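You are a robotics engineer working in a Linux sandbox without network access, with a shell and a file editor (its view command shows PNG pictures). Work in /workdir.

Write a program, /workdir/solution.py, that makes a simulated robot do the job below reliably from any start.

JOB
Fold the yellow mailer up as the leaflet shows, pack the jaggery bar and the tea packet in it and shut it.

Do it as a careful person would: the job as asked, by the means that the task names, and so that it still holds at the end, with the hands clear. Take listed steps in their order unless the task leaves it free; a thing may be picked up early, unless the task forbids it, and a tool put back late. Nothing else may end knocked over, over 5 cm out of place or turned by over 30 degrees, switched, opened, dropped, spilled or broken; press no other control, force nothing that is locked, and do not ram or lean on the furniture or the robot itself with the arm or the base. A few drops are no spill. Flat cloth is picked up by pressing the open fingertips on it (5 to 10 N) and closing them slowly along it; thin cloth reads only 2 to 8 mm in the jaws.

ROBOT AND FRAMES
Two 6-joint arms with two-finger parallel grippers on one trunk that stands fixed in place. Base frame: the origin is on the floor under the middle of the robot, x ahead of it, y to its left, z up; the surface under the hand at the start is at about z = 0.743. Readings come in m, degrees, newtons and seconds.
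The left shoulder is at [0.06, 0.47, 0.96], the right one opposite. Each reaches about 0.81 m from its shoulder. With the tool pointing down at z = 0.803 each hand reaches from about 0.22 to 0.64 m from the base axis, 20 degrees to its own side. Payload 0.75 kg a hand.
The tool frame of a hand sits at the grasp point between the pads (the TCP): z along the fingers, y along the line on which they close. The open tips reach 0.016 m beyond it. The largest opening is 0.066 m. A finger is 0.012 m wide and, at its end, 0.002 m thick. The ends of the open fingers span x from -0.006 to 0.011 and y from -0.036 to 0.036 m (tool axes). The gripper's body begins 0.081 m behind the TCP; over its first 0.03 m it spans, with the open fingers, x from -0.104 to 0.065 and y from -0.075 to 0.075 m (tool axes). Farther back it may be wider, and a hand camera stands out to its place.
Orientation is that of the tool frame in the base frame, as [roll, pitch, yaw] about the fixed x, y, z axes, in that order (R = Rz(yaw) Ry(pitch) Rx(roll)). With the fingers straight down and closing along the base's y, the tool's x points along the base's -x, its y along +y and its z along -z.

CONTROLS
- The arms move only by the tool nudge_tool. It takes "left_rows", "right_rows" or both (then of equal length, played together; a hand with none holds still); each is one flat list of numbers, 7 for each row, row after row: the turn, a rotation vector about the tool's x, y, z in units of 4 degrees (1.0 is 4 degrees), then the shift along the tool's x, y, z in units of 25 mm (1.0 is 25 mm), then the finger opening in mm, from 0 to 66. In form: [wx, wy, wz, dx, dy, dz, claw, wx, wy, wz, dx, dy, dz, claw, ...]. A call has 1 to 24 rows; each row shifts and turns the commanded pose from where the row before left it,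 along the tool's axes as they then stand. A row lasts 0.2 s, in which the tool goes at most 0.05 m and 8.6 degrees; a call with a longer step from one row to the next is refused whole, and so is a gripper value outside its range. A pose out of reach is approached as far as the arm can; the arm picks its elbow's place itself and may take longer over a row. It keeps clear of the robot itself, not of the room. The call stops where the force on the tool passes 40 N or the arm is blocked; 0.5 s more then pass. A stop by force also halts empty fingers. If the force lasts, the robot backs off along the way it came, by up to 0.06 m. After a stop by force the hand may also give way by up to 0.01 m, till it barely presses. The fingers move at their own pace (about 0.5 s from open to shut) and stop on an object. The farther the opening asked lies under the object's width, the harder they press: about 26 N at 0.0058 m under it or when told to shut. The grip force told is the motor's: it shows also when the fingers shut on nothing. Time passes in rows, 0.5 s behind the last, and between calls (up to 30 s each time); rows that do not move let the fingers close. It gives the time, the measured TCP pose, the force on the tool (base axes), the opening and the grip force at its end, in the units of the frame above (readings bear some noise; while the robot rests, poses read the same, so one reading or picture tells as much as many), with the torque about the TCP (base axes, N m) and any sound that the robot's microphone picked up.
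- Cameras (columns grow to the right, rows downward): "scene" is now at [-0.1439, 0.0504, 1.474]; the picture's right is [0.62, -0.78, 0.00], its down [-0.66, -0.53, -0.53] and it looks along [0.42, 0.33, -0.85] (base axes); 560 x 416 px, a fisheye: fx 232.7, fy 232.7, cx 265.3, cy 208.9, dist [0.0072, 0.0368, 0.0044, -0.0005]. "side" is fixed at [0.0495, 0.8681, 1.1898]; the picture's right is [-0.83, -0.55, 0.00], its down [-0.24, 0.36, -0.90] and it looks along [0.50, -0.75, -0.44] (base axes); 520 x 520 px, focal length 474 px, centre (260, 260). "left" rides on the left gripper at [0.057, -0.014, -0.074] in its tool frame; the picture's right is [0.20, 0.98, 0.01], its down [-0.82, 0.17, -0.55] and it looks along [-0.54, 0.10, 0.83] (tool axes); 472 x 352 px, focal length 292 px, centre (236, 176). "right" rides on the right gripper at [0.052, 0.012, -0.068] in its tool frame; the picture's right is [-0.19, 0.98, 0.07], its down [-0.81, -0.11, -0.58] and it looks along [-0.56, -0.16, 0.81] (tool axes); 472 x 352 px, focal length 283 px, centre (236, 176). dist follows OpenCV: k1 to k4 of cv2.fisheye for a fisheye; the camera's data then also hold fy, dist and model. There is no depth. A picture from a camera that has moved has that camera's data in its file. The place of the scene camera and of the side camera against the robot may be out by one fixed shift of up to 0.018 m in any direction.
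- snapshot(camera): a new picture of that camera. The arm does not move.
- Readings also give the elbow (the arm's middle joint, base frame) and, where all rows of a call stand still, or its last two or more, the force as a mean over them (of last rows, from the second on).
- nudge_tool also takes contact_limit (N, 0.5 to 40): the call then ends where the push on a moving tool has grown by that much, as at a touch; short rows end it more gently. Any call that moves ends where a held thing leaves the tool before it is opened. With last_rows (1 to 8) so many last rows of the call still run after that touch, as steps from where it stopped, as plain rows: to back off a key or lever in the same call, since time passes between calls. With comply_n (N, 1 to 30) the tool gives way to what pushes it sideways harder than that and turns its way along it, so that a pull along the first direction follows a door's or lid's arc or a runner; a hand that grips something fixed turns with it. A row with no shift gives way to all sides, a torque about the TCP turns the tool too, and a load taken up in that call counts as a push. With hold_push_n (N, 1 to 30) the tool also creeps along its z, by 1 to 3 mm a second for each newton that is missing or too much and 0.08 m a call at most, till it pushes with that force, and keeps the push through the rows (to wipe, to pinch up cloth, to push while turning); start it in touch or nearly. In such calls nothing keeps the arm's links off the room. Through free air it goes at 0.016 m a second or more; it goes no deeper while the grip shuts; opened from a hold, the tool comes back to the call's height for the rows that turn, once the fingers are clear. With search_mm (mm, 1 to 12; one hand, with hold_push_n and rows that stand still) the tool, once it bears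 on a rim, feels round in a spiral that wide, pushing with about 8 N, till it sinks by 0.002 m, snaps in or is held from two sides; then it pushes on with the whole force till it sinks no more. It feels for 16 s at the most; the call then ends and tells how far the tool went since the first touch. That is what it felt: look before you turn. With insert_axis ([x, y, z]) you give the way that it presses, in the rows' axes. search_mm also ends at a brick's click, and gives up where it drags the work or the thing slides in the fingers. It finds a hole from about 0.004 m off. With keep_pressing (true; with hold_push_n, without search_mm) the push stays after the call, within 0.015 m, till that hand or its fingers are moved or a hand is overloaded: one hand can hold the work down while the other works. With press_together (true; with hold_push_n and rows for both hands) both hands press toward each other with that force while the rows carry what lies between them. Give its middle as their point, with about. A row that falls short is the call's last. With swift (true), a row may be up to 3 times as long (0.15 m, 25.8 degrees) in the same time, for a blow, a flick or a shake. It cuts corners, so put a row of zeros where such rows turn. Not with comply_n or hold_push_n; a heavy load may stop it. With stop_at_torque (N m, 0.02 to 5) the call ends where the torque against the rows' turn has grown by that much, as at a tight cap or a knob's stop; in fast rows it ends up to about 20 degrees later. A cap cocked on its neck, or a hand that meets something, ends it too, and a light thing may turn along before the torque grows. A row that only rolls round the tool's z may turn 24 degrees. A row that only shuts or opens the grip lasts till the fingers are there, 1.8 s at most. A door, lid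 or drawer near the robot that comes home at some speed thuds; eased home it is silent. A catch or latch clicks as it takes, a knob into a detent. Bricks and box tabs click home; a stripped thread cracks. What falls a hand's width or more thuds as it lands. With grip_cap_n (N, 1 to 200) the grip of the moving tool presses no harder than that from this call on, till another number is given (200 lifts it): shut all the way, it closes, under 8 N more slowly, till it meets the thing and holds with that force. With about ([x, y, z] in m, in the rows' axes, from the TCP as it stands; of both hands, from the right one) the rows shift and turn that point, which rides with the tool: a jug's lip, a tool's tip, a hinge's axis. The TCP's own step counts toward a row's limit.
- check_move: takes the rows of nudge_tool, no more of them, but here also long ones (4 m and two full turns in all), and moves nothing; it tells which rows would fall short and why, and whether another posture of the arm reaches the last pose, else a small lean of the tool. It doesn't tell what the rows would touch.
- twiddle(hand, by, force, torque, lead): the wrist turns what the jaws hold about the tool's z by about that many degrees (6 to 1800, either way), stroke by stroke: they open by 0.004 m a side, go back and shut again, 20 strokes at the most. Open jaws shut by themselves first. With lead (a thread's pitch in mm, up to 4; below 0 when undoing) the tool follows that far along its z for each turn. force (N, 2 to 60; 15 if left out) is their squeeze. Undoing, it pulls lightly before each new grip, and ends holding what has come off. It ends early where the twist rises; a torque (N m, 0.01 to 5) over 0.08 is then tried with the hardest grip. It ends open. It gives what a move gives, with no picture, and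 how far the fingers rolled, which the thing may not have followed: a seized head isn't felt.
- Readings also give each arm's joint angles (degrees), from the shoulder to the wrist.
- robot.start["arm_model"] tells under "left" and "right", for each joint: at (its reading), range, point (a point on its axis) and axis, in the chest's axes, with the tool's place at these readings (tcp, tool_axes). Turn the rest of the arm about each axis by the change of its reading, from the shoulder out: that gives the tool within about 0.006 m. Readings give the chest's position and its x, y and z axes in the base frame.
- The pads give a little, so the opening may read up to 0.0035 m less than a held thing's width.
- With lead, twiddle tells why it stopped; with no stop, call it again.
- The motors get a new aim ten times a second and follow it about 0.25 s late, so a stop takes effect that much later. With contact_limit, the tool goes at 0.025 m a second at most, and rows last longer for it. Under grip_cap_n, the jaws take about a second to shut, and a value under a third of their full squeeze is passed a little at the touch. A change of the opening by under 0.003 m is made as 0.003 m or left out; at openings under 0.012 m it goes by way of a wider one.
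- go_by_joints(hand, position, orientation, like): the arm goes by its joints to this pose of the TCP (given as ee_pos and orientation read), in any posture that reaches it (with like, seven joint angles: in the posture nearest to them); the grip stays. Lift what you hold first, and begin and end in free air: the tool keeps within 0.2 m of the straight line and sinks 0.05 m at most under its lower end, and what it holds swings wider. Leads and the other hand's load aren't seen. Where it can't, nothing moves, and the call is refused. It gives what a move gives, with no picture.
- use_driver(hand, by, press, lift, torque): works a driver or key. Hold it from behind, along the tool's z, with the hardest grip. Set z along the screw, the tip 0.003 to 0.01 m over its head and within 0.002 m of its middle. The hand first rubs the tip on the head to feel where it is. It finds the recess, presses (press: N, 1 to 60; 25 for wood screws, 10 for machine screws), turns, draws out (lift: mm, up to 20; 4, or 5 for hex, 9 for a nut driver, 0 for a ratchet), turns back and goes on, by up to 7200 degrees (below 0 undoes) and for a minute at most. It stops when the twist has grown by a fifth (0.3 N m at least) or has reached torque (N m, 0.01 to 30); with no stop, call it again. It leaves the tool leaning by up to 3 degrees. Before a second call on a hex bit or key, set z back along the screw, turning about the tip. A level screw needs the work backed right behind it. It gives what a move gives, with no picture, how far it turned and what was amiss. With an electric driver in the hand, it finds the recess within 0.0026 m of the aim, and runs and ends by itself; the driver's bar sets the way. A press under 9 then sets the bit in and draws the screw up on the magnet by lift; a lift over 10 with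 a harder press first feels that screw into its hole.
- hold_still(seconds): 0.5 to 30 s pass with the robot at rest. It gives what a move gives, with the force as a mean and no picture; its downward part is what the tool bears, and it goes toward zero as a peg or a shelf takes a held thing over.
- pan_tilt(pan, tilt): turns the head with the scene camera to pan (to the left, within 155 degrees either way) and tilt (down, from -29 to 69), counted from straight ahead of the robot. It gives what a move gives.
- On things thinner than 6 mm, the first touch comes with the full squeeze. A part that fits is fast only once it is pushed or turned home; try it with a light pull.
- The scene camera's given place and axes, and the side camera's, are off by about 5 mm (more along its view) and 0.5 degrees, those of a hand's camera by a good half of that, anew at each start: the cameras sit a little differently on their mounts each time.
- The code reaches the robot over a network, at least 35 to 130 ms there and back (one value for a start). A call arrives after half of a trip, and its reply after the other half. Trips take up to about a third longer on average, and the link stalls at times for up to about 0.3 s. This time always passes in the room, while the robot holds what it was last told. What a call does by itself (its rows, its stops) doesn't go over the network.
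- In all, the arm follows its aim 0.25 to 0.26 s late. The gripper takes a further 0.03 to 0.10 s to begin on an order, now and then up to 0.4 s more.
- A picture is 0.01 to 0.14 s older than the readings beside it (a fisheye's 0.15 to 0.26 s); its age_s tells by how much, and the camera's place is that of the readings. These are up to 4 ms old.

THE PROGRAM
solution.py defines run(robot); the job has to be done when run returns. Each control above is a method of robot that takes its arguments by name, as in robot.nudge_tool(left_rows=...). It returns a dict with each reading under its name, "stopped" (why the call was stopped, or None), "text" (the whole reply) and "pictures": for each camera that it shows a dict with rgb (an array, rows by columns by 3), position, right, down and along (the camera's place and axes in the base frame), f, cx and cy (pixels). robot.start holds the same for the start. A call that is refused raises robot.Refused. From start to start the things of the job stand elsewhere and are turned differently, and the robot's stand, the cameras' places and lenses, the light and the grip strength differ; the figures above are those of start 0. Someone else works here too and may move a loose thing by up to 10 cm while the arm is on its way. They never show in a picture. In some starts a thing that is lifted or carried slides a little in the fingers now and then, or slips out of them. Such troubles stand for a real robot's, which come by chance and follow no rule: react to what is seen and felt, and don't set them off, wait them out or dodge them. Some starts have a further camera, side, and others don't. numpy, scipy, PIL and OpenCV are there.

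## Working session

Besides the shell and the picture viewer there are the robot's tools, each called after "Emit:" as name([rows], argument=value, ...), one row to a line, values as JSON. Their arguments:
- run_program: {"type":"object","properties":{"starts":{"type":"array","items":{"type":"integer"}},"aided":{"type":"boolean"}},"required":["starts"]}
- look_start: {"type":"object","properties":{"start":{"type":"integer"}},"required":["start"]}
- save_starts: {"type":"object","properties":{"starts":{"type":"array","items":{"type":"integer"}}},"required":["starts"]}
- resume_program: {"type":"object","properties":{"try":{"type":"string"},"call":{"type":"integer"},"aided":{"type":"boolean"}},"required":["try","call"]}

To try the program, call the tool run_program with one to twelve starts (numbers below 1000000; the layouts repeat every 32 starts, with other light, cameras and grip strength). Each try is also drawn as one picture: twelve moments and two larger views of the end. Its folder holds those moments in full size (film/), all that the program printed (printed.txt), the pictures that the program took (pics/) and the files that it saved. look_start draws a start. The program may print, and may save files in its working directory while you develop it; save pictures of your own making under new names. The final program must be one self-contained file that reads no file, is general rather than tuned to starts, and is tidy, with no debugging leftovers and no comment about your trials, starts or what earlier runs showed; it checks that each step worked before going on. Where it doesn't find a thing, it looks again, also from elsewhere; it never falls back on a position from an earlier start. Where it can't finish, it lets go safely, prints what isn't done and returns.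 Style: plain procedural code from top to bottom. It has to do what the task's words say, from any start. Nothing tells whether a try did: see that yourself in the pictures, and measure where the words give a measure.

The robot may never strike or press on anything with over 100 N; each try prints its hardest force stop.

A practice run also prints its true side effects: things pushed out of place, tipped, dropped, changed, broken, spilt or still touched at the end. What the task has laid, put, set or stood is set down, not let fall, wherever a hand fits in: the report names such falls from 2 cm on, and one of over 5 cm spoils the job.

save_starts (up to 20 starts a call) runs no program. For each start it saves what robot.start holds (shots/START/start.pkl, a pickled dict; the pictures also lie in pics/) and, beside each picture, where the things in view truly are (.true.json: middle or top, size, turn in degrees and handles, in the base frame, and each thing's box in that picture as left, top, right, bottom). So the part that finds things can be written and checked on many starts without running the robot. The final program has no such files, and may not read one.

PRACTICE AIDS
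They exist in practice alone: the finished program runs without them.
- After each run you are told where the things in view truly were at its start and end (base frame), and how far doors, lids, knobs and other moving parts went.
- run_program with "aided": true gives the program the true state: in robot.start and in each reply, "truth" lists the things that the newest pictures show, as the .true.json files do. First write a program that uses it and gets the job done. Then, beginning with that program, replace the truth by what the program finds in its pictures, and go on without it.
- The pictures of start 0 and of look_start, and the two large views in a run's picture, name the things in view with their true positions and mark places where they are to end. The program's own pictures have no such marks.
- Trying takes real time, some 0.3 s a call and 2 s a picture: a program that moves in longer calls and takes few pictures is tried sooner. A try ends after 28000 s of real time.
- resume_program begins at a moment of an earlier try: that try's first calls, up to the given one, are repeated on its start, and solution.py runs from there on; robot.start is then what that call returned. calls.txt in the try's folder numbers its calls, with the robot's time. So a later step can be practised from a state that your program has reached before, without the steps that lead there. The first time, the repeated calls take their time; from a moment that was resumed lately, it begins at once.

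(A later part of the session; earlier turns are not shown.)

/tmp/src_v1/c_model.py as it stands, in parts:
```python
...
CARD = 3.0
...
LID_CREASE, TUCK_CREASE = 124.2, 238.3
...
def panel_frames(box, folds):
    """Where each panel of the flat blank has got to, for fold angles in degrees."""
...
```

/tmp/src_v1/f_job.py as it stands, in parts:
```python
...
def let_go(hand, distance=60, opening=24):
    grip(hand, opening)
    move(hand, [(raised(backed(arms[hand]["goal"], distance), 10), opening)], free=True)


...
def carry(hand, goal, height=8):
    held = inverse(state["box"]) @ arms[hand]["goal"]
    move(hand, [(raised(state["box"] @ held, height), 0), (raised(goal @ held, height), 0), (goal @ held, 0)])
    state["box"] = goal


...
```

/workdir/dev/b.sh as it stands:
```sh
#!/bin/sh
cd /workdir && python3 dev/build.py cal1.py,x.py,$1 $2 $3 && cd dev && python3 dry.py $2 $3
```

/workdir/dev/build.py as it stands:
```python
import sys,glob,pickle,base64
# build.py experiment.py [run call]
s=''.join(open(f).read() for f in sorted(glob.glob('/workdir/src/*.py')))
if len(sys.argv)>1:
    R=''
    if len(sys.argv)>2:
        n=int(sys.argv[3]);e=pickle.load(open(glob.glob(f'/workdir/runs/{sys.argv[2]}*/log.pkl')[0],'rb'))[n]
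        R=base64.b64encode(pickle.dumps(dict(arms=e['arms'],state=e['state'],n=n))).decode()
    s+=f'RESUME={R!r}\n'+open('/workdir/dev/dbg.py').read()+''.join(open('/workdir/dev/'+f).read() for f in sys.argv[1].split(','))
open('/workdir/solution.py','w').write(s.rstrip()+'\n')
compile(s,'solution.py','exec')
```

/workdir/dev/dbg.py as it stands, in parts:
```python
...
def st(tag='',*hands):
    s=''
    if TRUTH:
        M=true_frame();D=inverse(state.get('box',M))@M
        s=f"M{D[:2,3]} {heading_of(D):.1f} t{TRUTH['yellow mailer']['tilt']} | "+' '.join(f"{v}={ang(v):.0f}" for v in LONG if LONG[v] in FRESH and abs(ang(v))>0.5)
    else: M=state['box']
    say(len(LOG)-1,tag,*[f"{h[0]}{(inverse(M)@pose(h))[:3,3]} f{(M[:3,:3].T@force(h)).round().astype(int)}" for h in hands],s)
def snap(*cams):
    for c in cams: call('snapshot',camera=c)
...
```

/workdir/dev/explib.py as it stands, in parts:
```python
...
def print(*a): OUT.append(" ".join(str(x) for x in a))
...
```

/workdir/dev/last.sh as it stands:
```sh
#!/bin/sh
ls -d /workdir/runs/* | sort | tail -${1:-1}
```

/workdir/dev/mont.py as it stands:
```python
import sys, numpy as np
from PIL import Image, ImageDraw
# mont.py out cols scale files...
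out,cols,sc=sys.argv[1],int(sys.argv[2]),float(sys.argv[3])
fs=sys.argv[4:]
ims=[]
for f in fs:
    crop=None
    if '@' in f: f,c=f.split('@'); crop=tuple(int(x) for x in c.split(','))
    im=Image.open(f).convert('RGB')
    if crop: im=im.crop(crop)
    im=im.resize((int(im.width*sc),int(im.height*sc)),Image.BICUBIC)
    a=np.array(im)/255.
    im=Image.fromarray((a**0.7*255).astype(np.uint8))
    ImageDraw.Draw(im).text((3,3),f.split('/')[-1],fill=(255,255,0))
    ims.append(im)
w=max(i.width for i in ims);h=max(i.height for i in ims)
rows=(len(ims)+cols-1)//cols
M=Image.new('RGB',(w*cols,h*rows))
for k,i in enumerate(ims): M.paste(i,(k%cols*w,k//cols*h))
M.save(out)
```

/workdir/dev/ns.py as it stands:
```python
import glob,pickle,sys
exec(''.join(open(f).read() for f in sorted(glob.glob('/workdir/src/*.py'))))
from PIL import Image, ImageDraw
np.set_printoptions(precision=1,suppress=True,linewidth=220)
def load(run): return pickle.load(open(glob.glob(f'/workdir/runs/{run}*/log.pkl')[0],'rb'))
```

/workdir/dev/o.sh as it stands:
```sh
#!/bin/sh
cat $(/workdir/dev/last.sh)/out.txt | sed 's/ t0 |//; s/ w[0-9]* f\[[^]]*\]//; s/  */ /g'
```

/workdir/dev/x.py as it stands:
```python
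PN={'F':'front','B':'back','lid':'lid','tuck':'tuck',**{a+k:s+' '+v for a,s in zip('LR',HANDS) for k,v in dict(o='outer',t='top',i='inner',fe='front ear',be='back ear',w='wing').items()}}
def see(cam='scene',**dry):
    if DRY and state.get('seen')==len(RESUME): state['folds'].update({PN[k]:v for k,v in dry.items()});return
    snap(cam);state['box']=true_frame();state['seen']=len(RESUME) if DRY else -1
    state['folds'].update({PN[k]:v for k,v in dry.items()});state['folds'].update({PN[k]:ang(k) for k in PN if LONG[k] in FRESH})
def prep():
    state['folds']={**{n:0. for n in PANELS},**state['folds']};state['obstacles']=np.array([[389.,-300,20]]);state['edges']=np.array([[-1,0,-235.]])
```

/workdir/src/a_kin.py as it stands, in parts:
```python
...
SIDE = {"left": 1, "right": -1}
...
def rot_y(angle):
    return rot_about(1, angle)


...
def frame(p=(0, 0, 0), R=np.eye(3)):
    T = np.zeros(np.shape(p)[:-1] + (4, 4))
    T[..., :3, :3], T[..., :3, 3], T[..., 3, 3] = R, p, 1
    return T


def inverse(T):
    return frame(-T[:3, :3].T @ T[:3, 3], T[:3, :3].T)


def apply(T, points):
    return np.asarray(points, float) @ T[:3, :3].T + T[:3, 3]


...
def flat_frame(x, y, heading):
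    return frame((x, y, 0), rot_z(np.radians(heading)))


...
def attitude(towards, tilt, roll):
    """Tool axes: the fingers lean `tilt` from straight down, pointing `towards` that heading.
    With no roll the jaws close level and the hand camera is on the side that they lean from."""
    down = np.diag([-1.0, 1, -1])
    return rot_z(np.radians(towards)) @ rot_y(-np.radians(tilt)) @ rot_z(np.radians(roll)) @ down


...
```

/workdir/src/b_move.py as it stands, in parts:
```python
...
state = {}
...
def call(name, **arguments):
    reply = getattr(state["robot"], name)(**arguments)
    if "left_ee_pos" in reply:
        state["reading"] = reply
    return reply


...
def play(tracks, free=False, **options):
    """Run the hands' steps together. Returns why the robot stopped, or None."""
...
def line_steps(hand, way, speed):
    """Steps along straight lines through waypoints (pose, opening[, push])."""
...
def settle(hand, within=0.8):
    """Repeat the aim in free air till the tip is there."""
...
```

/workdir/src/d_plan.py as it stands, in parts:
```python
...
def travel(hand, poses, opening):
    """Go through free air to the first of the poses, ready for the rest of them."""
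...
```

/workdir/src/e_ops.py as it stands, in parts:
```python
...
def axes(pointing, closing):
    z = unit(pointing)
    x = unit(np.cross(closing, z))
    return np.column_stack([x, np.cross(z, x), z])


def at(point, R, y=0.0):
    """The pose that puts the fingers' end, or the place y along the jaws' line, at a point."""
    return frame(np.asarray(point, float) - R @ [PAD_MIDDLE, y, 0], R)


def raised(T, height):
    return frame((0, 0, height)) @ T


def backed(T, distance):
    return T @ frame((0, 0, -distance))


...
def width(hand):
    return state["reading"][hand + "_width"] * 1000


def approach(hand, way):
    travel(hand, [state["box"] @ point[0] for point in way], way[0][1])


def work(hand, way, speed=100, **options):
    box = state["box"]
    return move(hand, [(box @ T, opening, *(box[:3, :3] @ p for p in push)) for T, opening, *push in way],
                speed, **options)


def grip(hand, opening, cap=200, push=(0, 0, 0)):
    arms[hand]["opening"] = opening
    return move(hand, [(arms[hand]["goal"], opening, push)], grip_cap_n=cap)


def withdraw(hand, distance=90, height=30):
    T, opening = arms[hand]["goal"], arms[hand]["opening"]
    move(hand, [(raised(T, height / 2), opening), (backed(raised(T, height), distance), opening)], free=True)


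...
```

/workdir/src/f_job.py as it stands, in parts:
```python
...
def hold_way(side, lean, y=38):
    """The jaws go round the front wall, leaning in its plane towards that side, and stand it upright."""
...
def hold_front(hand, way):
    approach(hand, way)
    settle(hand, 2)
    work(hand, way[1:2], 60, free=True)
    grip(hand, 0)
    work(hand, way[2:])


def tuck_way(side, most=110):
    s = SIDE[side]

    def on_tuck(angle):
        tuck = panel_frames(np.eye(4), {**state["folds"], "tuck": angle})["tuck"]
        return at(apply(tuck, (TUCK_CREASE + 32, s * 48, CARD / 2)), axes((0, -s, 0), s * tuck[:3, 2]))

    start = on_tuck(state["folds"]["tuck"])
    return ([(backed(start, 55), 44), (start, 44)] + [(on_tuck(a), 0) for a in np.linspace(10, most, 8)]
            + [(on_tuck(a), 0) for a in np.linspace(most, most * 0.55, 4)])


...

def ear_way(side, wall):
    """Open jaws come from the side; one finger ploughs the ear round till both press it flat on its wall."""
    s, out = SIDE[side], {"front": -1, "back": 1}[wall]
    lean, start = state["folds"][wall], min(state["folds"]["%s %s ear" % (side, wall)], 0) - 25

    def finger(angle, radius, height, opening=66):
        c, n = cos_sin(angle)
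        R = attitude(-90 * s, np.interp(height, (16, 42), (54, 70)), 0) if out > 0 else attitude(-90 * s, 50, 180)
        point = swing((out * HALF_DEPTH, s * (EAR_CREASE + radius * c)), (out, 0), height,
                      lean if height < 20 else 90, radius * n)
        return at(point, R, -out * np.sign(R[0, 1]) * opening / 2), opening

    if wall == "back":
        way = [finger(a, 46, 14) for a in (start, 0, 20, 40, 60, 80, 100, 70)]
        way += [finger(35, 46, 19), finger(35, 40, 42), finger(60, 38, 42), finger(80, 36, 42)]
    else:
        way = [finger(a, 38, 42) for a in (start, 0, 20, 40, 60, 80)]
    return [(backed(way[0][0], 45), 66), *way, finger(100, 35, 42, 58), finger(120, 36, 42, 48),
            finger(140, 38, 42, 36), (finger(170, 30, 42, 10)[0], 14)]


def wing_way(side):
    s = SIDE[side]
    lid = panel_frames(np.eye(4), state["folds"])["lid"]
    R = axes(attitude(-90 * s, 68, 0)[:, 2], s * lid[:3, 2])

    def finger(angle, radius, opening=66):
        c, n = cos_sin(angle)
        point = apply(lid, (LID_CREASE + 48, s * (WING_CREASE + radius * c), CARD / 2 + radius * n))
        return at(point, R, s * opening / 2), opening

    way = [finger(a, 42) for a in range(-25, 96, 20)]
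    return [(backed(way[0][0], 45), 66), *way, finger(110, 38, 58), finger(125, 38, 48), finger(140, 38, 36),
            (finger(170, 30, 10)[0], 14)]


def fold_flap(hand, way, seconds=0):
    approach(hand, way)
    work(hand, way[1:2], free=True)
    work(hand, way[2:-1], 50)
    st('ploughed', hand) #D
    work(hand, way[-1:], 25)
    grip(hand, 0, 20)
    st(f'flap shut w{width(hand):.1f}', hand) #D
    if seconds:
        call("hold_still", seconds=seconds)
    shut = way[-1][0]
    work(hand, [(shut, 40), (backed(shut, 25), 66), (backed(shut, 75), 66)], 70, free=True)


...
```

```bash
cd /workdir; python3 - <<'E'
s=open('src/f_job.py').read()
i=s.index("def tuck_way");j=s.index("def ear_way")
s=s[:i]+'''def tuck_way(side, most=150):
    s = SIDE[side]

    def on_tuck(angle):
        tuck = panel_frames(np.eye(4), {**state["folds"], "tuck": angle})["tuck"]
        return at(apply(tuck, (TUCK_CREASE + 38, s * 60, CARD / 2)), axes((0, -s, 0), s * tuck[:3, 2]))

    start = on_tuck(state["folds"]["tuck"])
    return ([(backed(start, 45), 44), (start, 44)] + [(on_tuck(a), 0) for a in np.linspace(10, most, 10)]
            + [(on_tuck(a), 0) for a in np.linspace(most, most * 0.55, 4)])


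def crease_tuck(hand, way, seconds):
    approach(hand, way)
    work(hand, way[1:2], free=True)
    grip(hand, 0)
    work(hand, way[2:12])
    call("hold_still", seconds=seconds)
    snap('scene'); st(f'tuck w{width(hand):.1f}', hand) #D
    work(hand, way[12:])
    let_go(hand, 60, 34)


'''+s[j:]
s=s.replace('''    if seconds:
        call("hold_still", seconds=seconds)
    shut = way[-1][0]''','''

def leave_flap(hand, way):
    shut = way[-1][0]''').replace("def fold_flap(hand, way, seconds=0):","def fold_flap(hand, way):")
open('src/f_job.py','w').write(s)
E
cd dev; cat > e3.py <<'E'
def park(hand):
    travel(hand,[frame((330,SIDE[hand]*300+100,200),attitude(-45*SIDE[hand],10,0))],40)
def main():
    see(Ro=90,Rt=80,Ri=100)
    crease_tuck('left',tuck_way('right'),8);see(tuck=88);st('tuck')
    a=wing_way('right');fold_flap('left',a);see(Rw=172);st('wing')
    let_go('right',110);see(F=88);st('free')
    b=wing_way('left');fold_flap('right',b);see(Lw=172);st('wing')
    leave_flap('left',a);leave_flap('right',b);see(Lw=100,Rw=105);st('wings');snap('side')
E
./b.sh e3.py 048 235 | grep -v '^carry'
```

```text
crease_tuck:760/grip:601 l fp:tuck -1; fm:tuck -1
crease_tuck:761/work:595 l fp:tuck -1; fm:tuck 1; fm:Rwing -1; fm:lid 1
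crease_tuck:764/work:595 l fm:lid 1; fm:Rwing -1
fold_flap:805/approach:590 l sing(387, 71, 175) -10
fold_flap:807/work:595 l fm:Rwing -1; rail:Rwing 3
fold_flap:809/work:595 l rail:Rwing 2
fold_flap:810/grip:601 l fp:lid -1; fp:Rwing -1; fm:lid -1; fm:Rwing -1; rail:Rwing 2
fold_flap:806/work:595 r rail:platform 33
fold_flap:807/work:595 r fp:Lwing -1; rail:Lwing 3
fold_flap:809/work:595 r rail:Lwing 3; fp:Lwing -1
fold_flap:810/grip:601 r fp:lid -1; fp:Lwing -1; fm:lid -1; fm:Lwing -1; rail:Lwing 3
dry time 60
```

Emit:
resume_program(try="048_start1", call=235, aided=true)

```text
start 1: the program ran to its end; ended at 487 s after 34 calls; force stops 0; side effects: none; picture: runs/049_start1/film.png
truly, at the start (base frame, m): yellow mailer middle [0.332, -0.007, 0.744], turned -81.0 degrees; jaggery bar middle [0.347, -0.326, 0.756], turned -119.0 degrees; yellow mailer inside top [0.336, -0.007, 0.745], turned -81.0 degrees; tea packet middle [0.431, -0.342, 0.757], turned 80.0 degrees; yellow mailer back wall middle [0.423, 0.007, 0.744], turned to -0.0 degrees (shut 90.0, open 0.0); parcel tray middle [0.389, -0.334, 0.749], turned -100.0 degrees; yellow mailer left outer wall middle [0.313, 0.117, 0.744], turned to -0.0 degrees (shut 90.0, open 0.0); yellow mailer left back ear middle [0.404, 0.121, 0.744], turned to 0.0 degrees (shut 90.0, open 0.0); yellow mailer right inner wall middle [0.362, -0.202, 0.744], turned to 0.0 degrees (shut 90.0, open 0.0); yellow mailer front wall middle [0.242, -0.021, 0.744], turned to 0.0 degrees (shut 90.0, open 0.0); yellow mailer left wall top middle [0.308, 0.153, 0.744], turned to 0.0 degrees (shut 90.0, open 0.0); yellow mailer right wall top middle [0.357, -0.167, 0.744], turned to 0.0 degrees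 (shut 90.0, open 0.0); yellow mailer left front ear middle [0.226, 0.094, 0.744], turned to -0.0 degrees (shut 90.0, open 0.0); yellow mailer lid middle [0.512, 0.02, 0.744], turned to -0.0 degrees (shut 90.0, open 0.0); yellow mailer right back ear middle [0.439, -0.109, 0.744], turned to 0.0 degrees (shut 90.0, open 0.0); yellow mailer right outer wall middle [0.351, -0.132, 0.744], turned to -0.0 degrees (shut 90.0, open 0.0)
truly, at the end (base frame, m): yellow mailer middle [0.374, 0.077, 0.744], turned 83.0 degrees; jaggery bar middle [0.347, -0.326, 0.756], turned -119.0 degrees; yellow mailer inside top [0.37, 0.077, 0.745], turned 83.0 degrees; tea packet middle [0.431, -0.342, 0.757], turned 80.0 degrees; yellow mailer right lid wing middle [0.349, 0.157, 0.867], turned to 103.2 degrees (shut 90.0, open 0.0); yellow mailer left lid wing middle [0.331, 0.002, 0.867], turned to 96.1 degrees (shut 90.0, open 0.0); yellow mailer left wall top middle [0.364, -0.013, 0.809], turned to 79.7 degrees (shut 90.0, open 0.0); yellow mailer right back ear middle [0.353, 0.17, 0.775], turned to 89.5 degrees (shut 90.0, open 0.0); yellow mailer right outer wall middle [0.385, 0.169, 0.777], turned to 89.7 degrees (shut 90.0, open 0.0); yellow mailer right inner wall middle [0.385, 0.162, 0.778], turned to 99.7 degrees (shut 90.0, open 0.0); yellow mailer lid middle [0.317, 0.084, 0.866], turned to 0.1 degrees (shut 90.0, open 0.0); yellow mailer left outer wall middle [0.363, -0.016, 0.777], turned to 89.7 degrees (shut 90.0, open 0.0); yellow mailer left inner wall middle [0.364, -0.009, 0.778], turned to 99.6 degrees (shut 90.0, open 0.0); yellow mailer tuck flap middle [0.345, 0.08, 0.928], turned to 80.3 degrees (shut 90.0, open 0.0); yellow mailer left front ear middle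 [0.396, -0.017, 0.775], turned to 89.5 degrees (shut 90.0, open 0.0); yellow mailer right front ear middle [0.417, 0.162, 0.775], turned to 89.5 degrees (shut 90.0, open 0.0)
truly, parts that move: yellow mailer back wall turns from 90 (shut) to 0 (open) degrees: -0 at the start, -0 to 90.4 on the way, 90.3 at the end; yellow mailer left outer wall turns from 90 (shut) to 0 (open) degrees: -0 at the start, -0 to 89.7 on the way, 89.7 at the end; yellow mailer left back ear turns from 90 (shut) to 0 (open) degrees: 0 at the start, 0 to 0 on the way, 0 at the end; yellow mailer right inner wall turns from 90 (shut) to 0 (open) degrees: 0 at the start, 0 to 109.2 on the way, 99.7 at the end; yellow mailer front wall turns from 90 (shut) to 0 (open) degrees: 0 at the start, 0 to 90.7 on the way, 90.6 at the end; yellow mailer left wall top turns from 90 (shut) to 0 (open) degrees: 0 at the start, 0 to 79.7 on the way, 79.7 at the end; yellow mailer right wall top turns from 90 (shut) to 0 (open) degrees: 0 at the start, 0 to 0 on the way, 0 at the end; yellow mailer left front ear turns from 90 (shut) to 0 (open) degrees: -0 at the start, -0 to 89.5 on the way, 89.5 at the end
```

```bash
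cd /workdir; dev/o.sh | sed -E 's/ [LR](o|t|i|fe|be)=[0-9]*//g'; R=$(dev/last.sh); python3 dev/mont.py /tmp/m.png 2 1.0 $(ls $R/pics/*side.png | tail -1) $(ls $R/pics/*scene.png | tail -1)
```

```text
244 tuck w2.1 l[ 32.6 -58.6 151.2] f[-3 1 1] M[ 5.2 -1.6] 1.3 t1 | F=90 B=90 lid=4 Lw=11 Rw=-23
248 tuck M[0. 0.] -0.0 F=90 B=90 lid=2 tuck=80 Lw=11 Rw=-11
253 ploughed l[ 49.9 -59.9 111.3] f[ 2 -3 3] M[-2.9 3.5] 1.6 F=91 B=89 lid=-2 tuck=80 Lw=11 Rw=131
255 flap shut w5.7 l[ 58.1 -57. 113.1] f[-1 -2 3] M[-2.9 2.7] 0.9 F=91 B=90 lid=1 tuck=80 Lw=11 Rw=172
256 wing M[0. 0.] -0.0 F=91 B=90 lid=1 tuck=80 Lw=11 Rw=172
259 free M[0. 0.] -0.0 F=91 B=90 lid=1 tuck=80 Lw=11 Rw=172
262 ploughed r[ 42.5 55.4 111.2] f[1 5 3] M[2.9 2. ] -1.7 F=91 B=90 lid=1 tuck=80 Lw=134 Rw=172
264 flap shut w6.3 r[ 56.4 53.2 110.6] f[-3 -5 0] M[1. 0.6] 0.0 F=91 B=90 tuck=80 Lw=172 Rw=172
265 wing M[0. 0.] -0.0 F=91 B=90 tuck=80 Lw=172 Rw=172
268 wings M[0. 0.] 0.0 F=91 B=90 tuck=80 Lw=96 Rw=103
```

View /tmp/m.png

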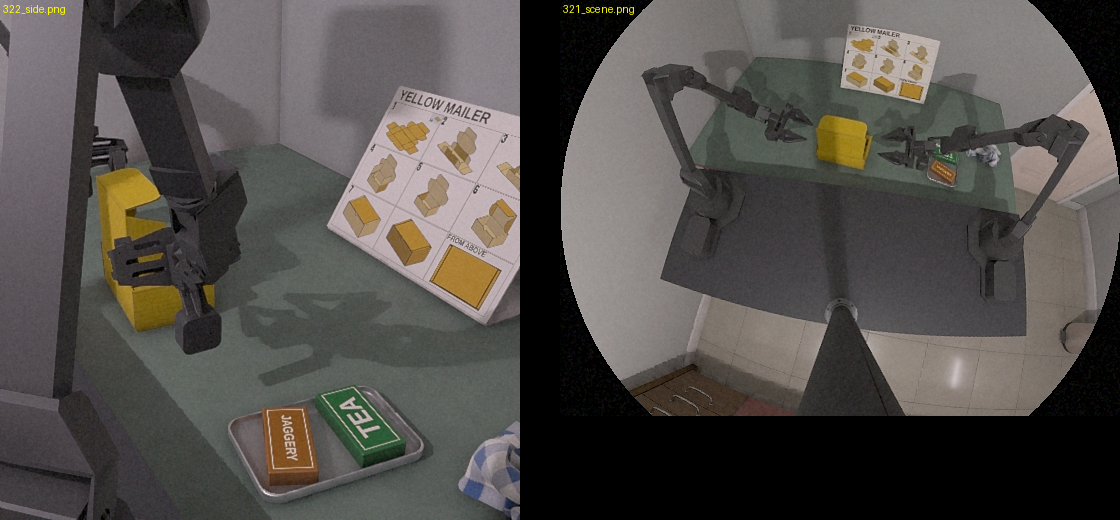

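```bash
cd /workdir
cat >> src/f_job.py <<'E'


def closer_at(angle, push=0):
    """Both fingers' ends on the lid's outer face."""
    lid = panel_frames(np.eye(4), {"back": 90, "lid": angle})["lid"]
    R = attitude(180, np.interp(angle, (0, 90), (60, 35)), 0)
    return at(apply(lid, (LID_CREASE + 92, 0, -3)), R), 66, push * lid[:3, 2]


def steerer_at(lid, angle, radius=42, push=0):
    """Both fingers' ends on the tuck flap's outer face."""
    tuck = panel_frames(np.eye(4), {"back": 90, "lid": lid, "tuck": angle})["tuck"]
    return at(apply(tuck, (TUCK_CREASE + radius, 0, -2)), attitude(0, 55, 0)), 66, push * tuck[:3, 2]
E
cd dev; cat > e3.py <<'E'
def park(hand):
    travel(hand,[frame((330,SIDE[hand]*300+100,200),attitude(-45*SIDE[hand],10,0))],40)
def main():
    see();park('right')
    w=hold_way('left',0,25);w=[(frame((-40,0,0))@w[0][0],34)]+[(raised(w[0][0],-15),34)]+w[1:]
    approach('left',w);settle('left',2);work('left',[(frame((-40,0,0))@w[1][0],34)]+w[1:3],60,free=True);grip('left',0)
    carry('left',flat_frame(400,110,-85),15);grip('left',24);work('left',[w[1],(frame((-50,0,0))@w[1][0],34),(frame((-60,0,130))@w[1][0],34)],free=True);see();st('turned')
    R=attitude(0,55,0)
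    approach('left',[closer_at(a) for a in(-15,0,45,90)]);settle('left',2)
    approach('right',[(at((-85,0,45),R),66)]);work('right',[(at((-65,0,45),R),66)],free=True);settle('right',1.5)
    work('left',[closer_at(a,2) for a in range(0,46,9)],50);see('side',lid=45);st('half','left','right')
    t=state['folds']['tuck']
    work('right',[(at((-100,0,50),R),66),(at((-100,0,125),R),66),steerer_at(45,t-15)],free=True);settle('right',1.5)
    work('right',[steerer_at(45,a,push=2) for a in np.linspace(t,118,5)],30);snap('side','right');st('steered','left','right')
    for l,a,r in((52,116,42),(58,113,42),(63,110,40),(67,107,37)):
        box=state['box'];tr={}
        for h,(T,o,p) in(('left',closer_at(l,3)),('right',steerer_at(l,a,r,3))): tr[h]=line_steps(h,[(box@T,o,box[:3,:3]@p)],100)
        play(tr);st(l,'left','right')
    snap('side','right');state['folds'].update(lid=67,tuck=105)
    work('right',[(at((-90,0,80),R),66),(at((-90,0,45),R),66),(at((-66,0,45),R),66)],free=True);st('off','left')
    for a,p in((76,3),(84,4),(90,5),(90,15)):
        work('left',[closer_at(a,p)],30);st(a,'left')
    withdraw('left',60,40);withdraw('right',60,0);snap('side','right');st('free');call('hold_still',seconds=5);snap('scene');st('later')
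E
./b.sh e3.py 049 267 | grep -v '^carry'
```

```text
work:595 l rail:tuck -1
grip:601 l fp:front -1; fm:front -1
run:916 main:952 approach:590 travel:506 Trouble("a pose is out of the left arm's reach")
dry time 26
```

```bash
cd /workdir/dev; python3 - <<'E'
s=open('e3.py').read()
s=s.replace("w=[(frame((-40,0,0))@w[0][0],34)]+[(raised(w[0][0],-15),34)]+w[1:]","T=frame(w[0][0][:3,3],rot_y(-.3)@w[0][0][:3,:3]);w=[(frame((-40,0,0))@T,34)]+[(raised(T,-15),34)]+w[1:]").replace("flat_frame(400,110,-85)","flat_frame(400,90,90)")
open('e3.py','w').write(s)
E
./b.sh e3.py 049 267 | grep -v '^carry'
```

```text
run:916 main:949 approach:590 travel:506 Trouble("a pose is out of the left arm's reach")
dry time 5
```

```bash
cd /workdir/dev; sed -i "s/w=hold_way('left',0,25)/w=hold_way('left',-20,-25)/; s/flat_frame(400,90,90)/flat_frame(400,120,90)/" e3.py
./b.sh e3.py 049 267 | grep -v '^carry'
```

```text
work:595 l rail:tuck 5; rail:Rwing -1
grip:601 l fp:front -1; fm:front -1; rail:Rwing -1; joint(400, 120, 90) 4
run:916 main:950 work:595 move:306 line_steps:286 Trouble("a pose is out of the left arm's reach")
dry time 22
```

```bash
cd /workdir/dev; python3 - <<'E'
s=open('e3.py').read()
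i=s.index("    w=hold_way");j=s.index("    R=attitude(0,55,0)")
s=s[:i]+'''    R=attitude(0,22,180);w=[(backed(at((-30,-89,42),R),50),40),(at((-30,-89,42),R),40)]
    approach('left',w);settle('left',2);work('left',w[1:],60,free=True);grip('left',0)
    carry('left',flat_frame(360,130,90),15);let_go('left',90,30);see();st('turned')
'''+s[j:]
open('e3.py','w').write(s)
E
./b.sh e3.py 049 267 | grep -v '^carry'
```

```text
work:595 l fm:front -1
grip:601 l fp:front -1; fp:Router -1; fp:Rtop -1; fp:Rinner 1; fp:Rfront ear -0; fm:front -1; fm:Router 3; fm:Rtop -1; fm:Rinner -1; fm:Rfront ear -0
let_go:610/grip:601 l fm:front -1; joint(360, 130, 90) 3
run:916 main:950 let_go:611 withdraw:606 move:306 line_steps:286 Trouble("a pose is out of the left arm's reach")
dry time 19
```

```bash
cd /workdir/dev; sed -i "s/attitude(0,22,180)/attitude(0,15,180)/; s/(-30,-89,42)/(-24,-89,45)/g; s/flat_frame(360,130,90)/flat_frame(350,150,95)/" e3.py
./b.sh e3.py 049 267 | grep -v '^carry'
```

```text
approach:590 l cam:tuck 3
work:595 l cam:tuck 1; cam:Rwing -1; fp:lid -1; fp:tuck -1; fm:lid -1; fm:tuck -1
grip:601 l fp:Router -1; fp:Rtop -1; fp:Rinner 1; fp:Rfront ear -0; fm:Router 3; fm:Rtop -1; fm:Rinner -1; fm:Rfront ear -0; cam:Rwing -1
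let_go:610/grip:601 l cam:Rwing -1
let_go:611/withdraw:606 l cam:Rwing -1; cam:tuck -0
work:595 r fp:tuck -1; fm:tuck -1
 r fp:tuck -1; fm:tuck -1
 l fp:lid -1; fm:lid -1
withdraw:606 l fp:lid -1; fm:lid -1
dry time 53
```

```bash
cd /workdir; python3 - <<'E'
s=open('src/f_job.py').read()
i=s.index("def tuck_way");j=s.index("def ear_way")
s=s[:i]+'''def tuck_way(side):
    """The jaws take the tuck flap from the side, bend the lid back by it and fold it forwards."""
    s = SIDE[side]

    def on_tuck(lid, angle):
        tuck = panel_frames(np.eye(4), {**state["folds"], "lid": lid, "tuck": angle})["tuck"]
        return at(apply(tuck, (TUCK_CREASE + 38, s * 60, CARD / 2)), axes((0, -s, 0), s * tuck[:3, 2]))

    now = state["folds"]["lid"], state["folds"]["tuck"]
    angles = [*np.linspace(now, (-50, 155), 11)[1:], *np.linspace((-50, 155), (-27, 85), 4)]
    return [(backed(on_tuck(*now), 45), 44), (on_tuck(*now), 44)] + [(on_tuck(*a), 0) for a in angles]


def crease_tuck(hand, way, seconds):
    approach(hand, way)
    work(hand, way[1:2], free=True)
    grip(hand, 0)
    for i in(2,5,8,10): work(hand, way[i:i+2]);st(i,hand) #D
    work(hand, way[11:12])
    call("hold_still", seconds=seconds)
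    snap('scene'); st(f'tuck w{width(hand):.1f}', hand) #D
    work(hand, way[12:])
    let_go(hand, 60, 34)


'''+s[j:]
open('src/f_job.py','w').write(s)
s=open('dev/e3.py').read()
i=s.index("    see();park");j=s.index("    R=attitude(0,55,0)")
s=s[:i]+'''    see(Ro=90,Rt=80,Ri=100)
    crease_tuck('left',tuck_way('right'),10);see(tuck=85,lid=-27);st('tuck')
    a=wing_way('right');fold_flap('left',a);see(Rw=172);st('wing')
    let_go('right',110);see(F=88);st('free')
    b=wing_way('left');fold_flap('right',b);see(Lw=172);st('wing')
    leave_flap('left',a);leave_flap('right',b);see(Lw=100,Rw=105);st('wings');park('right')
    hold_front('left',hold_way('left',0,25));carry('left',flat_frame(400,120,90),15);let_go('left',80);see();st('turned')
    return
'''+s[j:]
open('dev/e3.py','w').write(s)
E
dev/b.sh e3.py 048 235 | grep -v '^carry\|^fold_fl.*grip'
```

```text
crease_tuck:759/approach:590 l sing(387, 71, 175) -9
crease_tuck:761/grip:601 l fp:tuck -1; fm:tuck -1
crease_tuck:762/work:595 l fp:tuck -1; fm:tuck -1; fm:Rwing -1; cam:Rwing 7
crease_tuck:766/work:595 l cam:Rwing 7; fm:Rwing -1
crease_tuck:767/let_go:610/grip:601 l fm:lid -1; fm:tuck 3; fm:Rwing -1
crease_tuck:767/let_go:611/withdraw:606 l fm:lid -1; fm:tuck 0; fm:Rwing -1
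fold_flap:808/work:595 l fm:Rwing -0
fold_flap:809/work:595 l fm:Rwing -1; fp:Rwing -0; rail:Rwing 7
fold_flap:811/work:595 l fp:lid -0; fp:Rwing -1; rail:Rwing 4
fold_flap:807/approach:590 r rail:platform 13; fm:platform 28
fold_flap:808/work:595 r fm:platform 24; rail:platform 10
fold_flap:809/work:595 r fm:platform 31; rail:platform 16; fp:Lwing -1; rail:Lwing 6
fold_flap:811/work:595 r fm:lid -0; fm:Lwing -1; rail:Lwing 3
hold_front:741/grip:601 l fp:front -1; fm:front -1
hold_front:742/work:595 l fp:front -1; fm:front -1
dry time 84
```

```bash
cd /workdir
python3 - <<'E'
s=open('src/f_job.py').read()
s=s.replace("axes((0, -s, 0), s * tuck[:3, 2])","axes((0, -s, 0), -s * tuck[:3, 2])").replace("68, 0)[:, 2], s * lid[:3, 2])","68, 0)[:, 2], -s * lid[:3, 2])").replace("return at(point, R, s * opening / 2), opening\n\n    way = [finger(a, 42)","return at(point, R, -s * opening / 2), opening\n\n    way = [finger(a, 42)")
open('src/f_job.py','w').write(s)
s=open('dev/e3.py').read()
i=s.index("    see(Ro=90");j=s.index("    hold_front('left',hold_way('left',0,25));carry")
s=s[:i]+'''    see(Ro=90,Rt=80,Ri=100);let_go('right',110);park('right');see()
    hold_front('left',hold_way('left',0,25));carry('left',flat_frame(440,190,-90),15);carry('left',flat_frame(380,150,-5),15);let_go('left',80);see()
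    approach('left',tuck_way('left'));hold_front('right',hold_way('right',42,8));see()
    crease_tuck('left',tuck_way('left'),10);see(tuck=85,lid=-27);st('tuck')
    a=wing_way('left');fold_flap('left',a);see(Lw=172);st('wing')
    let_go('right',110);see(F=88);st('free')
    b=wing_way('right');fold_flap('right',b);see(Rw=172);st('wing')
    leave_flap('left',a);leave_flap('right',b);see(Lw=100,Rw=105);st('wings');park('right')
'''+s[j:]
open('dev/e3.py','w').write(s)
E
dev/b.sh e3.py 048 235 | grep -v '^carry\|grip'
```

```text
hold_front:738/approach:590 l sing(387, 71, 175) -13
hold_front:742/work:595 l fp:front -1; fm:front -1
approach:590 l sing(380, 150, -5) -10
hold_front:742/work:595 r fp:front -1; fm:front -1
crease_tuck:762/work:595 l fp:tuck -1; fm:tuck -1; fm:Lwing -1
crease_tuck:766/work:595 l fm:Lwing -1; fm:tuck 1
crease_tuck:767/let_go:611/withdraw:606 l fm:lid -1; fm:tuck -1; fm:Lwing -1
fold_flap:807/approach:590 l sing(380, 150, -5) -14
fold_flap:809/work:595 l fm:Lwing -1; rail:Lwing 7
fold_flap:811/work:595 l fp:lid -1; fp:Lwing -1; rail:Lwing 3
fold_flap:808/work:595 r fp:Rwing -1
fold_flap:809/work:595 r fp:Rwing -1; fm:Rwing -0; rail:Rwing 7
fold_flap:811/work:595 r fm:lid -1; fm:Rwing -1; rail:Rwing 4
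run:918 main:957 carry:659 move:306 line_steps:286 Trouble("a pose is out of the left arm's reach")
dry time 126
```

```bash
cd /workdir; sed -i "s/hold_front('left',hold_way('left',0,25));carry('left',flat_frame(400,120,90)/hold_front('left',hold_way('right',0,25));carry('left',flat_frame(380,120,90)/; /^    return$/d" dev/e3.py
sed -i "s/for a in(-15,0,45,90)/for a in(state['folds']['lid']-12,0,45,90)/; s/for a in range(0,46,9)/for a in range(-27,46,9)/" dev/e3.py; sed -i 's/np.interp(angle, (0, 90), (60, 35))/np.interp(angle, (-30, 90), (72, 35))/' src/f_job.py
dev/b.sh e3.py 048 235 | grep -v '^carry\|grip\|^fold\|^crease'
```

```text
hold_front:738/approach:590 l sing(387, 71, 175) -13
hold_front:742/work:595 l fp:front -1; fm:front -1
approach:590 l sing(380, 150, -5) -10
hold_front:742/work:595 r fp:front -1; fm:front -1
work:595 l fp:lid -1; fp:tuck -1; fm:lid -1; fm:tuck -1; cam:lid -1; cam:tuck -1; rail:tuck 0
work:595 r fp:tuck -1; fm:tuck -1
 r fp:tuck -1; fm:tuck -1
 l fp:lid -1; fm:lid -1
withdraw:606 l fp:lid -1; fm:lid -1
dry time 167
```

Emit:
resume_program(try="048_start1", call=235, aided=true)

```text
start 1: the program ran to its end; ended at 589 s after 81 calls; force stops 0; side effects: none; picture: runs/050_start1/film.png
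truly, at the start (base frame, m): yellow mailer middle [0.332, -0.007, 0.744], turned -81.0 degrees; jaggery bar middle [0.347, -0.326, 0.756], turned -119.0 degrees; yellow mailer inside top [0.336, -0.007, 0.745], turned -81.0 degrees; tea packet middle [0.431, -0.342, 0.757], turned 80.0 degrees; yellow mailer back wall middle [0.423, 0.007, 0.744], turned to -0.0 degrees (shut 90.0, open 0.0); parcel tray middle [0.389, -0.334, 0.749], turned -100.0 degrees; yellow mailer left outer wall middle [0.313, 0.117, 0.744], turned to -0.0 degrees (shut 90.0, open 0.0); yellow mailer left back ear middle [0.404, 0.121, 0.744], turned to 0.0 degrees (shut 90.0, open 0.0); yellow mailer right inner wall middle [0.362, -0.202, 0.744], turned to 0.0 degrees (shut 90.0, open 0.0); yellow mailer front wall middle [0.242, -0.021, 0.744], turned to 0.0 degrees (shut 90.0, open 0.0); yellow mailer left wall top middle [0.308, 0.153, 0.744], turned to 0.0 degrees (shut 90.0, open 0.0); yellow mailer right wall top middle [0.357, -0.167, 0.744], turned to 0.0 degrees (shut 90.0, open 0.0); yellow mailer left front ear middle [0.226, 0.094, 0.744], turned to -0.0 degrees (shut 90.0, open 0.0); yellow mailer lid middle [0.512, 0.02, 0.744], turned to -0.0 degrees (shut 90.0, open 0.0); yellow mailer right back ear middle [0.439, -0.109, 0.744], turned to 0.0 degrees (shut 90.0, open 0.0); yellow mailer right outer wall middle [0.351, -0.132, 0.744], turned to -0.0 degrees (shut 90.0, open 0.0)
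truly, at the end (base frame, m): yellow mailer middle [0.453, 0.291, 0.744], turned -58.0 degrees; jaggery bar middle [0.347, -0.326, 0.756], turned -119.0 degrees; yellow mailer inside top [0.456, 0.293, 0.745], turned -58.0 degrees; tea packet middle [0.431, -0.342, 0.757], turned 80.0 degrees; yellow mailer tuck flap middle [0.417, 0.269, 0.868], turned to 90.3 degrees (shut 90.0, open 0.0); yellow mailer right front ear middle [0.473, 0.198, 0.775], turned to 89.5 degrees (shut 90.0, open 0.0); yellow mailer front wall middle [0.403, 0.26, 0.776], turned to 90.8 degrees (shut 90.0, open 0.0); yellow mailer right wall top middle [0.501, 0.215, 0.809], turned to 86.0 degrees (shut 90.0, open 0.0); yellow mailer right lid wing middle [0.527, 0.213, 0.853], turned to -11.6 degrees (shut 90.0, open 0.0); yellow mailer right inner wall middle [0.499, 0.218, 0.777], turned to 93.4 degrees (shut 90.0, open 0.0); yellow mailer right outer wall middle [0.502, 0.212, 0.777], turned to 89.6 degrees (shut 90.0, open 0.0); yellow mailer lid middle [0.468, 0.301, 0.849], turned to 46.0 degrees (shut 90.0, open 0.0); yellow mailer left wall top middle [0.405, 0.368, 0.809], turned to 95.0 degrees (shut 90.0, open 0.0); yellow mailer back wall middle [0.503, 0.323, 0.776], turned to 89.5 degrees (shut 90.0, open 0.0); yellow mailer left inner wall middle [0.407, 0.364, 0.776], turned to 84.4 degrees (shut 90.0, open 0.0); yellow mailer left outer wall middle [0.403, 0.371, 0.777], turned to 89.6 degrees (shut 90.0, open 0.0)
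truly, parts that move: yellow mailer back wall turns from 90 (shut) to 0 (open) degrees: -0 at the start, -0 to 91.2 on the way, 89.5 at the end; yellow mailer left outer wall turns from 90 (shut) to 0 (open) degrees: -0 at the start, -0 to 89.7 on the way, 89.6 at the end; yellow mailer left back ear turns from 90 (shut) to 0 (open) degrees: 0 at the start, 0 to 0 on the way, 0 at the end; yellow mailer right inner wall turns from 90 (shut) to 0 (open) degrees: 0 at the start, 0 to 99.7 on the way, 93.4 at the end; yellow mailer front wall turns from 90 (shut) to 0 (open) degrees: 0 at the start, 0 to 91.2 on the way, 90.8 at the end; yellow mailer left wall top turns from 90 (shut) to 0 (open) degrees: 0 at the start, 0 to 95.6 on the way, 95 at the end; yellow mailer right wall top turns from 90 (shut) to 0 (open) degrees: 0 at the start, 0 to 86 on the way, 86 at the end; yellow mailer left front ear turns from 90 (shut) to 0 (open) degrees: -0 at the start, -0 to -0 on the way, -0 at the end
```

```bash
cd /workdir; dev/o.sh | sed -E 's/ [LR](o|t|i|fe|be)=[0-9]*//g'; R=$(dev/last.sh); python3 dev/mont.py /tmp/m.png 4 0.8 $(ls $R/pics/*side.png | tail -4) $(ls $R/pics/*right.png | tail -3) $(ls $R/pics/*scene.png | tail -1)
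```

```text
263 2 l[ 57.2 61.5 220.3] f[-6 1 6] M[ 3.2 -1.9] -0.8 F=90 B=88 lid=-2 tuck=22 Lw=11
264 5 l[ 68.6 61.8 199.8] f[-5 1 6] M[ 3.2 -2.1] -0.9 F=90 B=85 lid=-14 tuck=71 Lw=11
265 8 l[ 87.3 61.7 163.8] f[-6 -1 6] M[ 3.2 -2.1] -0.9 F=90 B=85 lid=-30 tuck=120 Lw=-2
266 10 l[103. 62.1 136.3] f[-4 -1 6] M[ 3.2 -2.1] -0.9 F=90 B=86 lid=-40 tuck=150 Lw=-22
269 tuck w2.1 l[103.5 61.6 135.5] f[ 2 -1 5] M[ 3.2 -1.9] -0.8 F=90 B=86 lid=-41 tuck=151 Lw=-22
273 tuck M[0. 0.] -0.0 F=90 B=89 lid=-22 tuck=84 Lw=-8
277 ploughed l[ 69.9 74.6 118.6] f[-2 7 3] M[ 2.3 -5.4] -4.7 t2 | F=91 B=91 lid=12 tuck=84 Lw=33
279 flap shut w0.0 l[ 78.5 52.2 113.3] f[-5 0 1] M[-0.8 -0.1] -0.2 F=91 B=91 lid=3 tuck=84 Lw=32
280 wing M[0. 0.] 0.0 F=91 B=91 lid=3 tuck=84 Lw=32
283 free M[0. 0.] -0.0 B=91 lid=3 tuck=84 Lw=32
287 ploughed r[ 88.7 -41.7 118.7] f[-2 -5 3] M[-26.8 13.3] -15.6 F=91 B=91 lid=3 tuck=84 Lw=32 Rw=2
289 flap shut w0.0 r[ 94.8 -39.1 119. ] f[0 1 2] M[-26.8 13.3] -15.6 F=91 B=91 lid=3 tuck=84 Lw=32 Rw=2
290 wing M[0. 0.] -0.0 B=91 lid=3 tuck=84 Lw=32 Rw=2
293 wings M[0. 0.] 0.0 B=91 lid=3 tuck=84 Lw=32 Rw=1
305 turned M[0. 0.] 0.0 t2 | F=90 B=91 lid=-1 tuck=76 Rw=1
316 half l[-158.9 -101.6 113.1] f[-2 5 1] r[-183. -160.7 47.9] f[-4 -1 2] M[0. 0.] -0.0 F=91 B=90 lid=46 tuck=90 Rw=-12
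run:918 main:963 work:595 move:306 line_steps:286 Trouble("a pose is out of the right arm's reach")ls: cannot access '/workdir/runs/050_start1/pics/*right.png': No such file or directory
```

View /tmp/m.png

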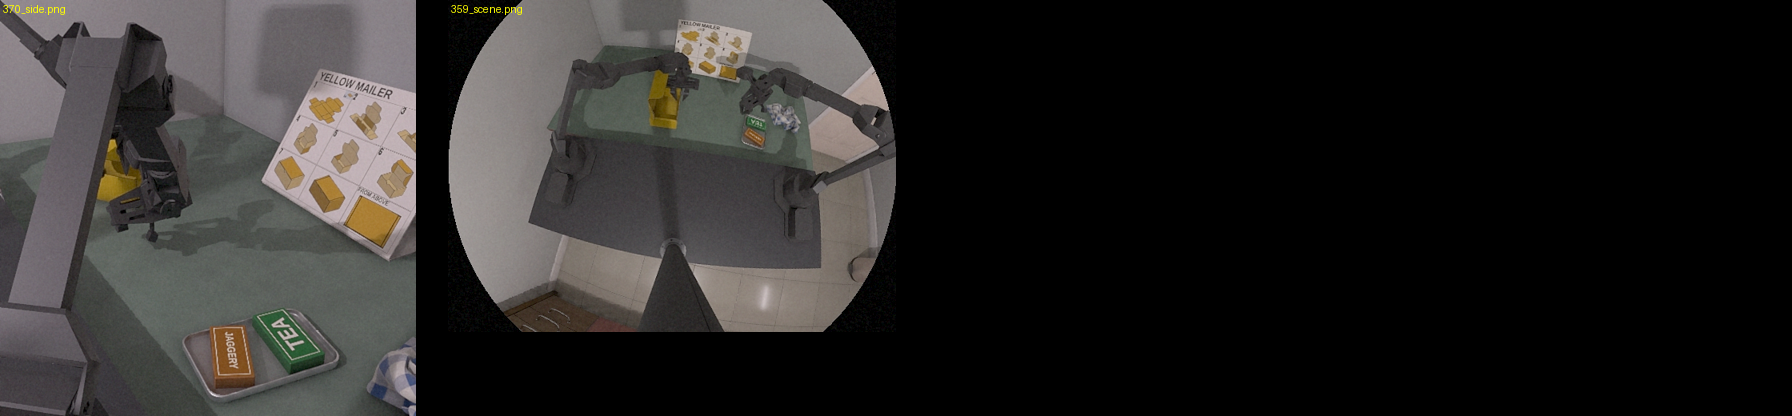

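```bash
cd /workdir
python3 - <<'E'
s=open('src/f_job.py').read()
i=s.index("def tuck_way");j=s.index("def ear_way")
s=s[:i]+'''def tuck_way():
    """The jaws take the tuck flap from the left and roll it forwards."""
    def on_tuck(angle):
        tuck = panel_frames(np.eye(4), {**state["folds"], "tuck": angle})["tuck"]
        return at(apply(tuck, (TUCK_CREASE + 38, 60, CARD / 2)), axes((0, -1, 0), -tuck[:3, 2]))

    start = state["folds"]["tuck"]
    angles = [*np.linspace(start, 154, 11)[1:], *np.linspace(154, 85, 4)]
    return [(backed(on_tuck(start), 45), 44), (on_tuck(start), 44)] + [(on_tuck(a), 0) for a in angles]


def crease_tuck(hand, way, seconds):
    approach(hand, way)
    work(hand, way[1:2], free=True)
    grip(hand, 0)
    work(hand, way[2:12])
    call("hold_still", seconds=seconds)
    snap('scene'); st(f'tuck w{width(hand):.1f}', hand) #D
    work(hand, way[12:])
    let_go(hand, 60, 34)


def tilted_with_lid(T, angle):
    lids = [panel_frames(np.eye(4), {**state["folds"], "lid": a})["lid"] for a in (angle, state["folds"]["lid"])]
    return lids[0] @ inverse(lids[1]) @ T


'''+s[j:]
s=s.replace("CARD / 2 + radius * n))\n        return at(point, R, -s","CARD / 2 + radius * n + 5 * max(n, 0) ** 4))\n        return at(point, R, -s")
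open('src/f_job.py','w').write(s)
s=open('dev/e3.py').read()
i=s.index("    see(Ro=90");j=s.index("    crease_tuck(")
s=s[:i]+"    see()\n"+s[j:]
s=s.replace("see(tuck=85,lid=-27)","see(tuck=85)").replace("fold_flap('left',a);see(Lw=172);st('wing')","fold_flap('left',a);st('wing');work('left',[(tilted_with_lid(a[-1][0],l),0) for l in range(-5,-56,-10)]);call('hold_still',seconds=8);st('back','left');a=[(tilted_with_lid(a[-1][0],l),0) for l in(-45,-35,-26)];work('left',a);see(Lw=172,lid=-26)")
s=s.replace("see('side',lid=45);st('half','left','right')","snap('scene');st('half','left','right');see('side',lid=45)")
open('dev/e3.py','w').write(s)
E
cd dev; python3 -c "
from ns import *
L=load('050');print([(i,L[i]['tag'][:4]) for i in range(253,263)])"; cd ..
dev/b.sh e3.py 050 258 | grep -v '^carry\|grip\|^fold\|^crease'
```

```text
[(253, 'nudg'), (254, 'nudg'), (255, 'nudg'), (256, 'nudg'), (257, 'nudg'), (258, 'nudg'), (259, 'snap'), (260, 'nudg'), (261, 'nudg'), (262, 'nudg')]
run:920 main:952 TypeError('tuck_way() takes 0 positional arguments but 1 was given')
dry time 0
```

```bash
cd /workdir; sed -i "s/tuck_way('left')/tuck_way()/" dev/e3.py; dev/b.sh e3.py 050 258 | grep -v '^carry\|grip\|^fold\|^crease'
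```

```text
work:595 l fp:lid -1; fp:Lwing 3; fm:lid -1; fm:Lwing -1; rail:Lwing 3; fp:tuck -1; fm:tuck -1; cam:lid -1; cam:tuck -1; rail:tuck 1
hold_front:742/work:595 l fp:front -1; fm:front -1
work:595 r fp:tuck -1; fm:tuck -1
 r fp:tuck -1; fm:tuck -1
 l fp:lid -1; fm:lid -1
withdraw:606 l fp:lid -1; fm:lid -1
dry time 118
```

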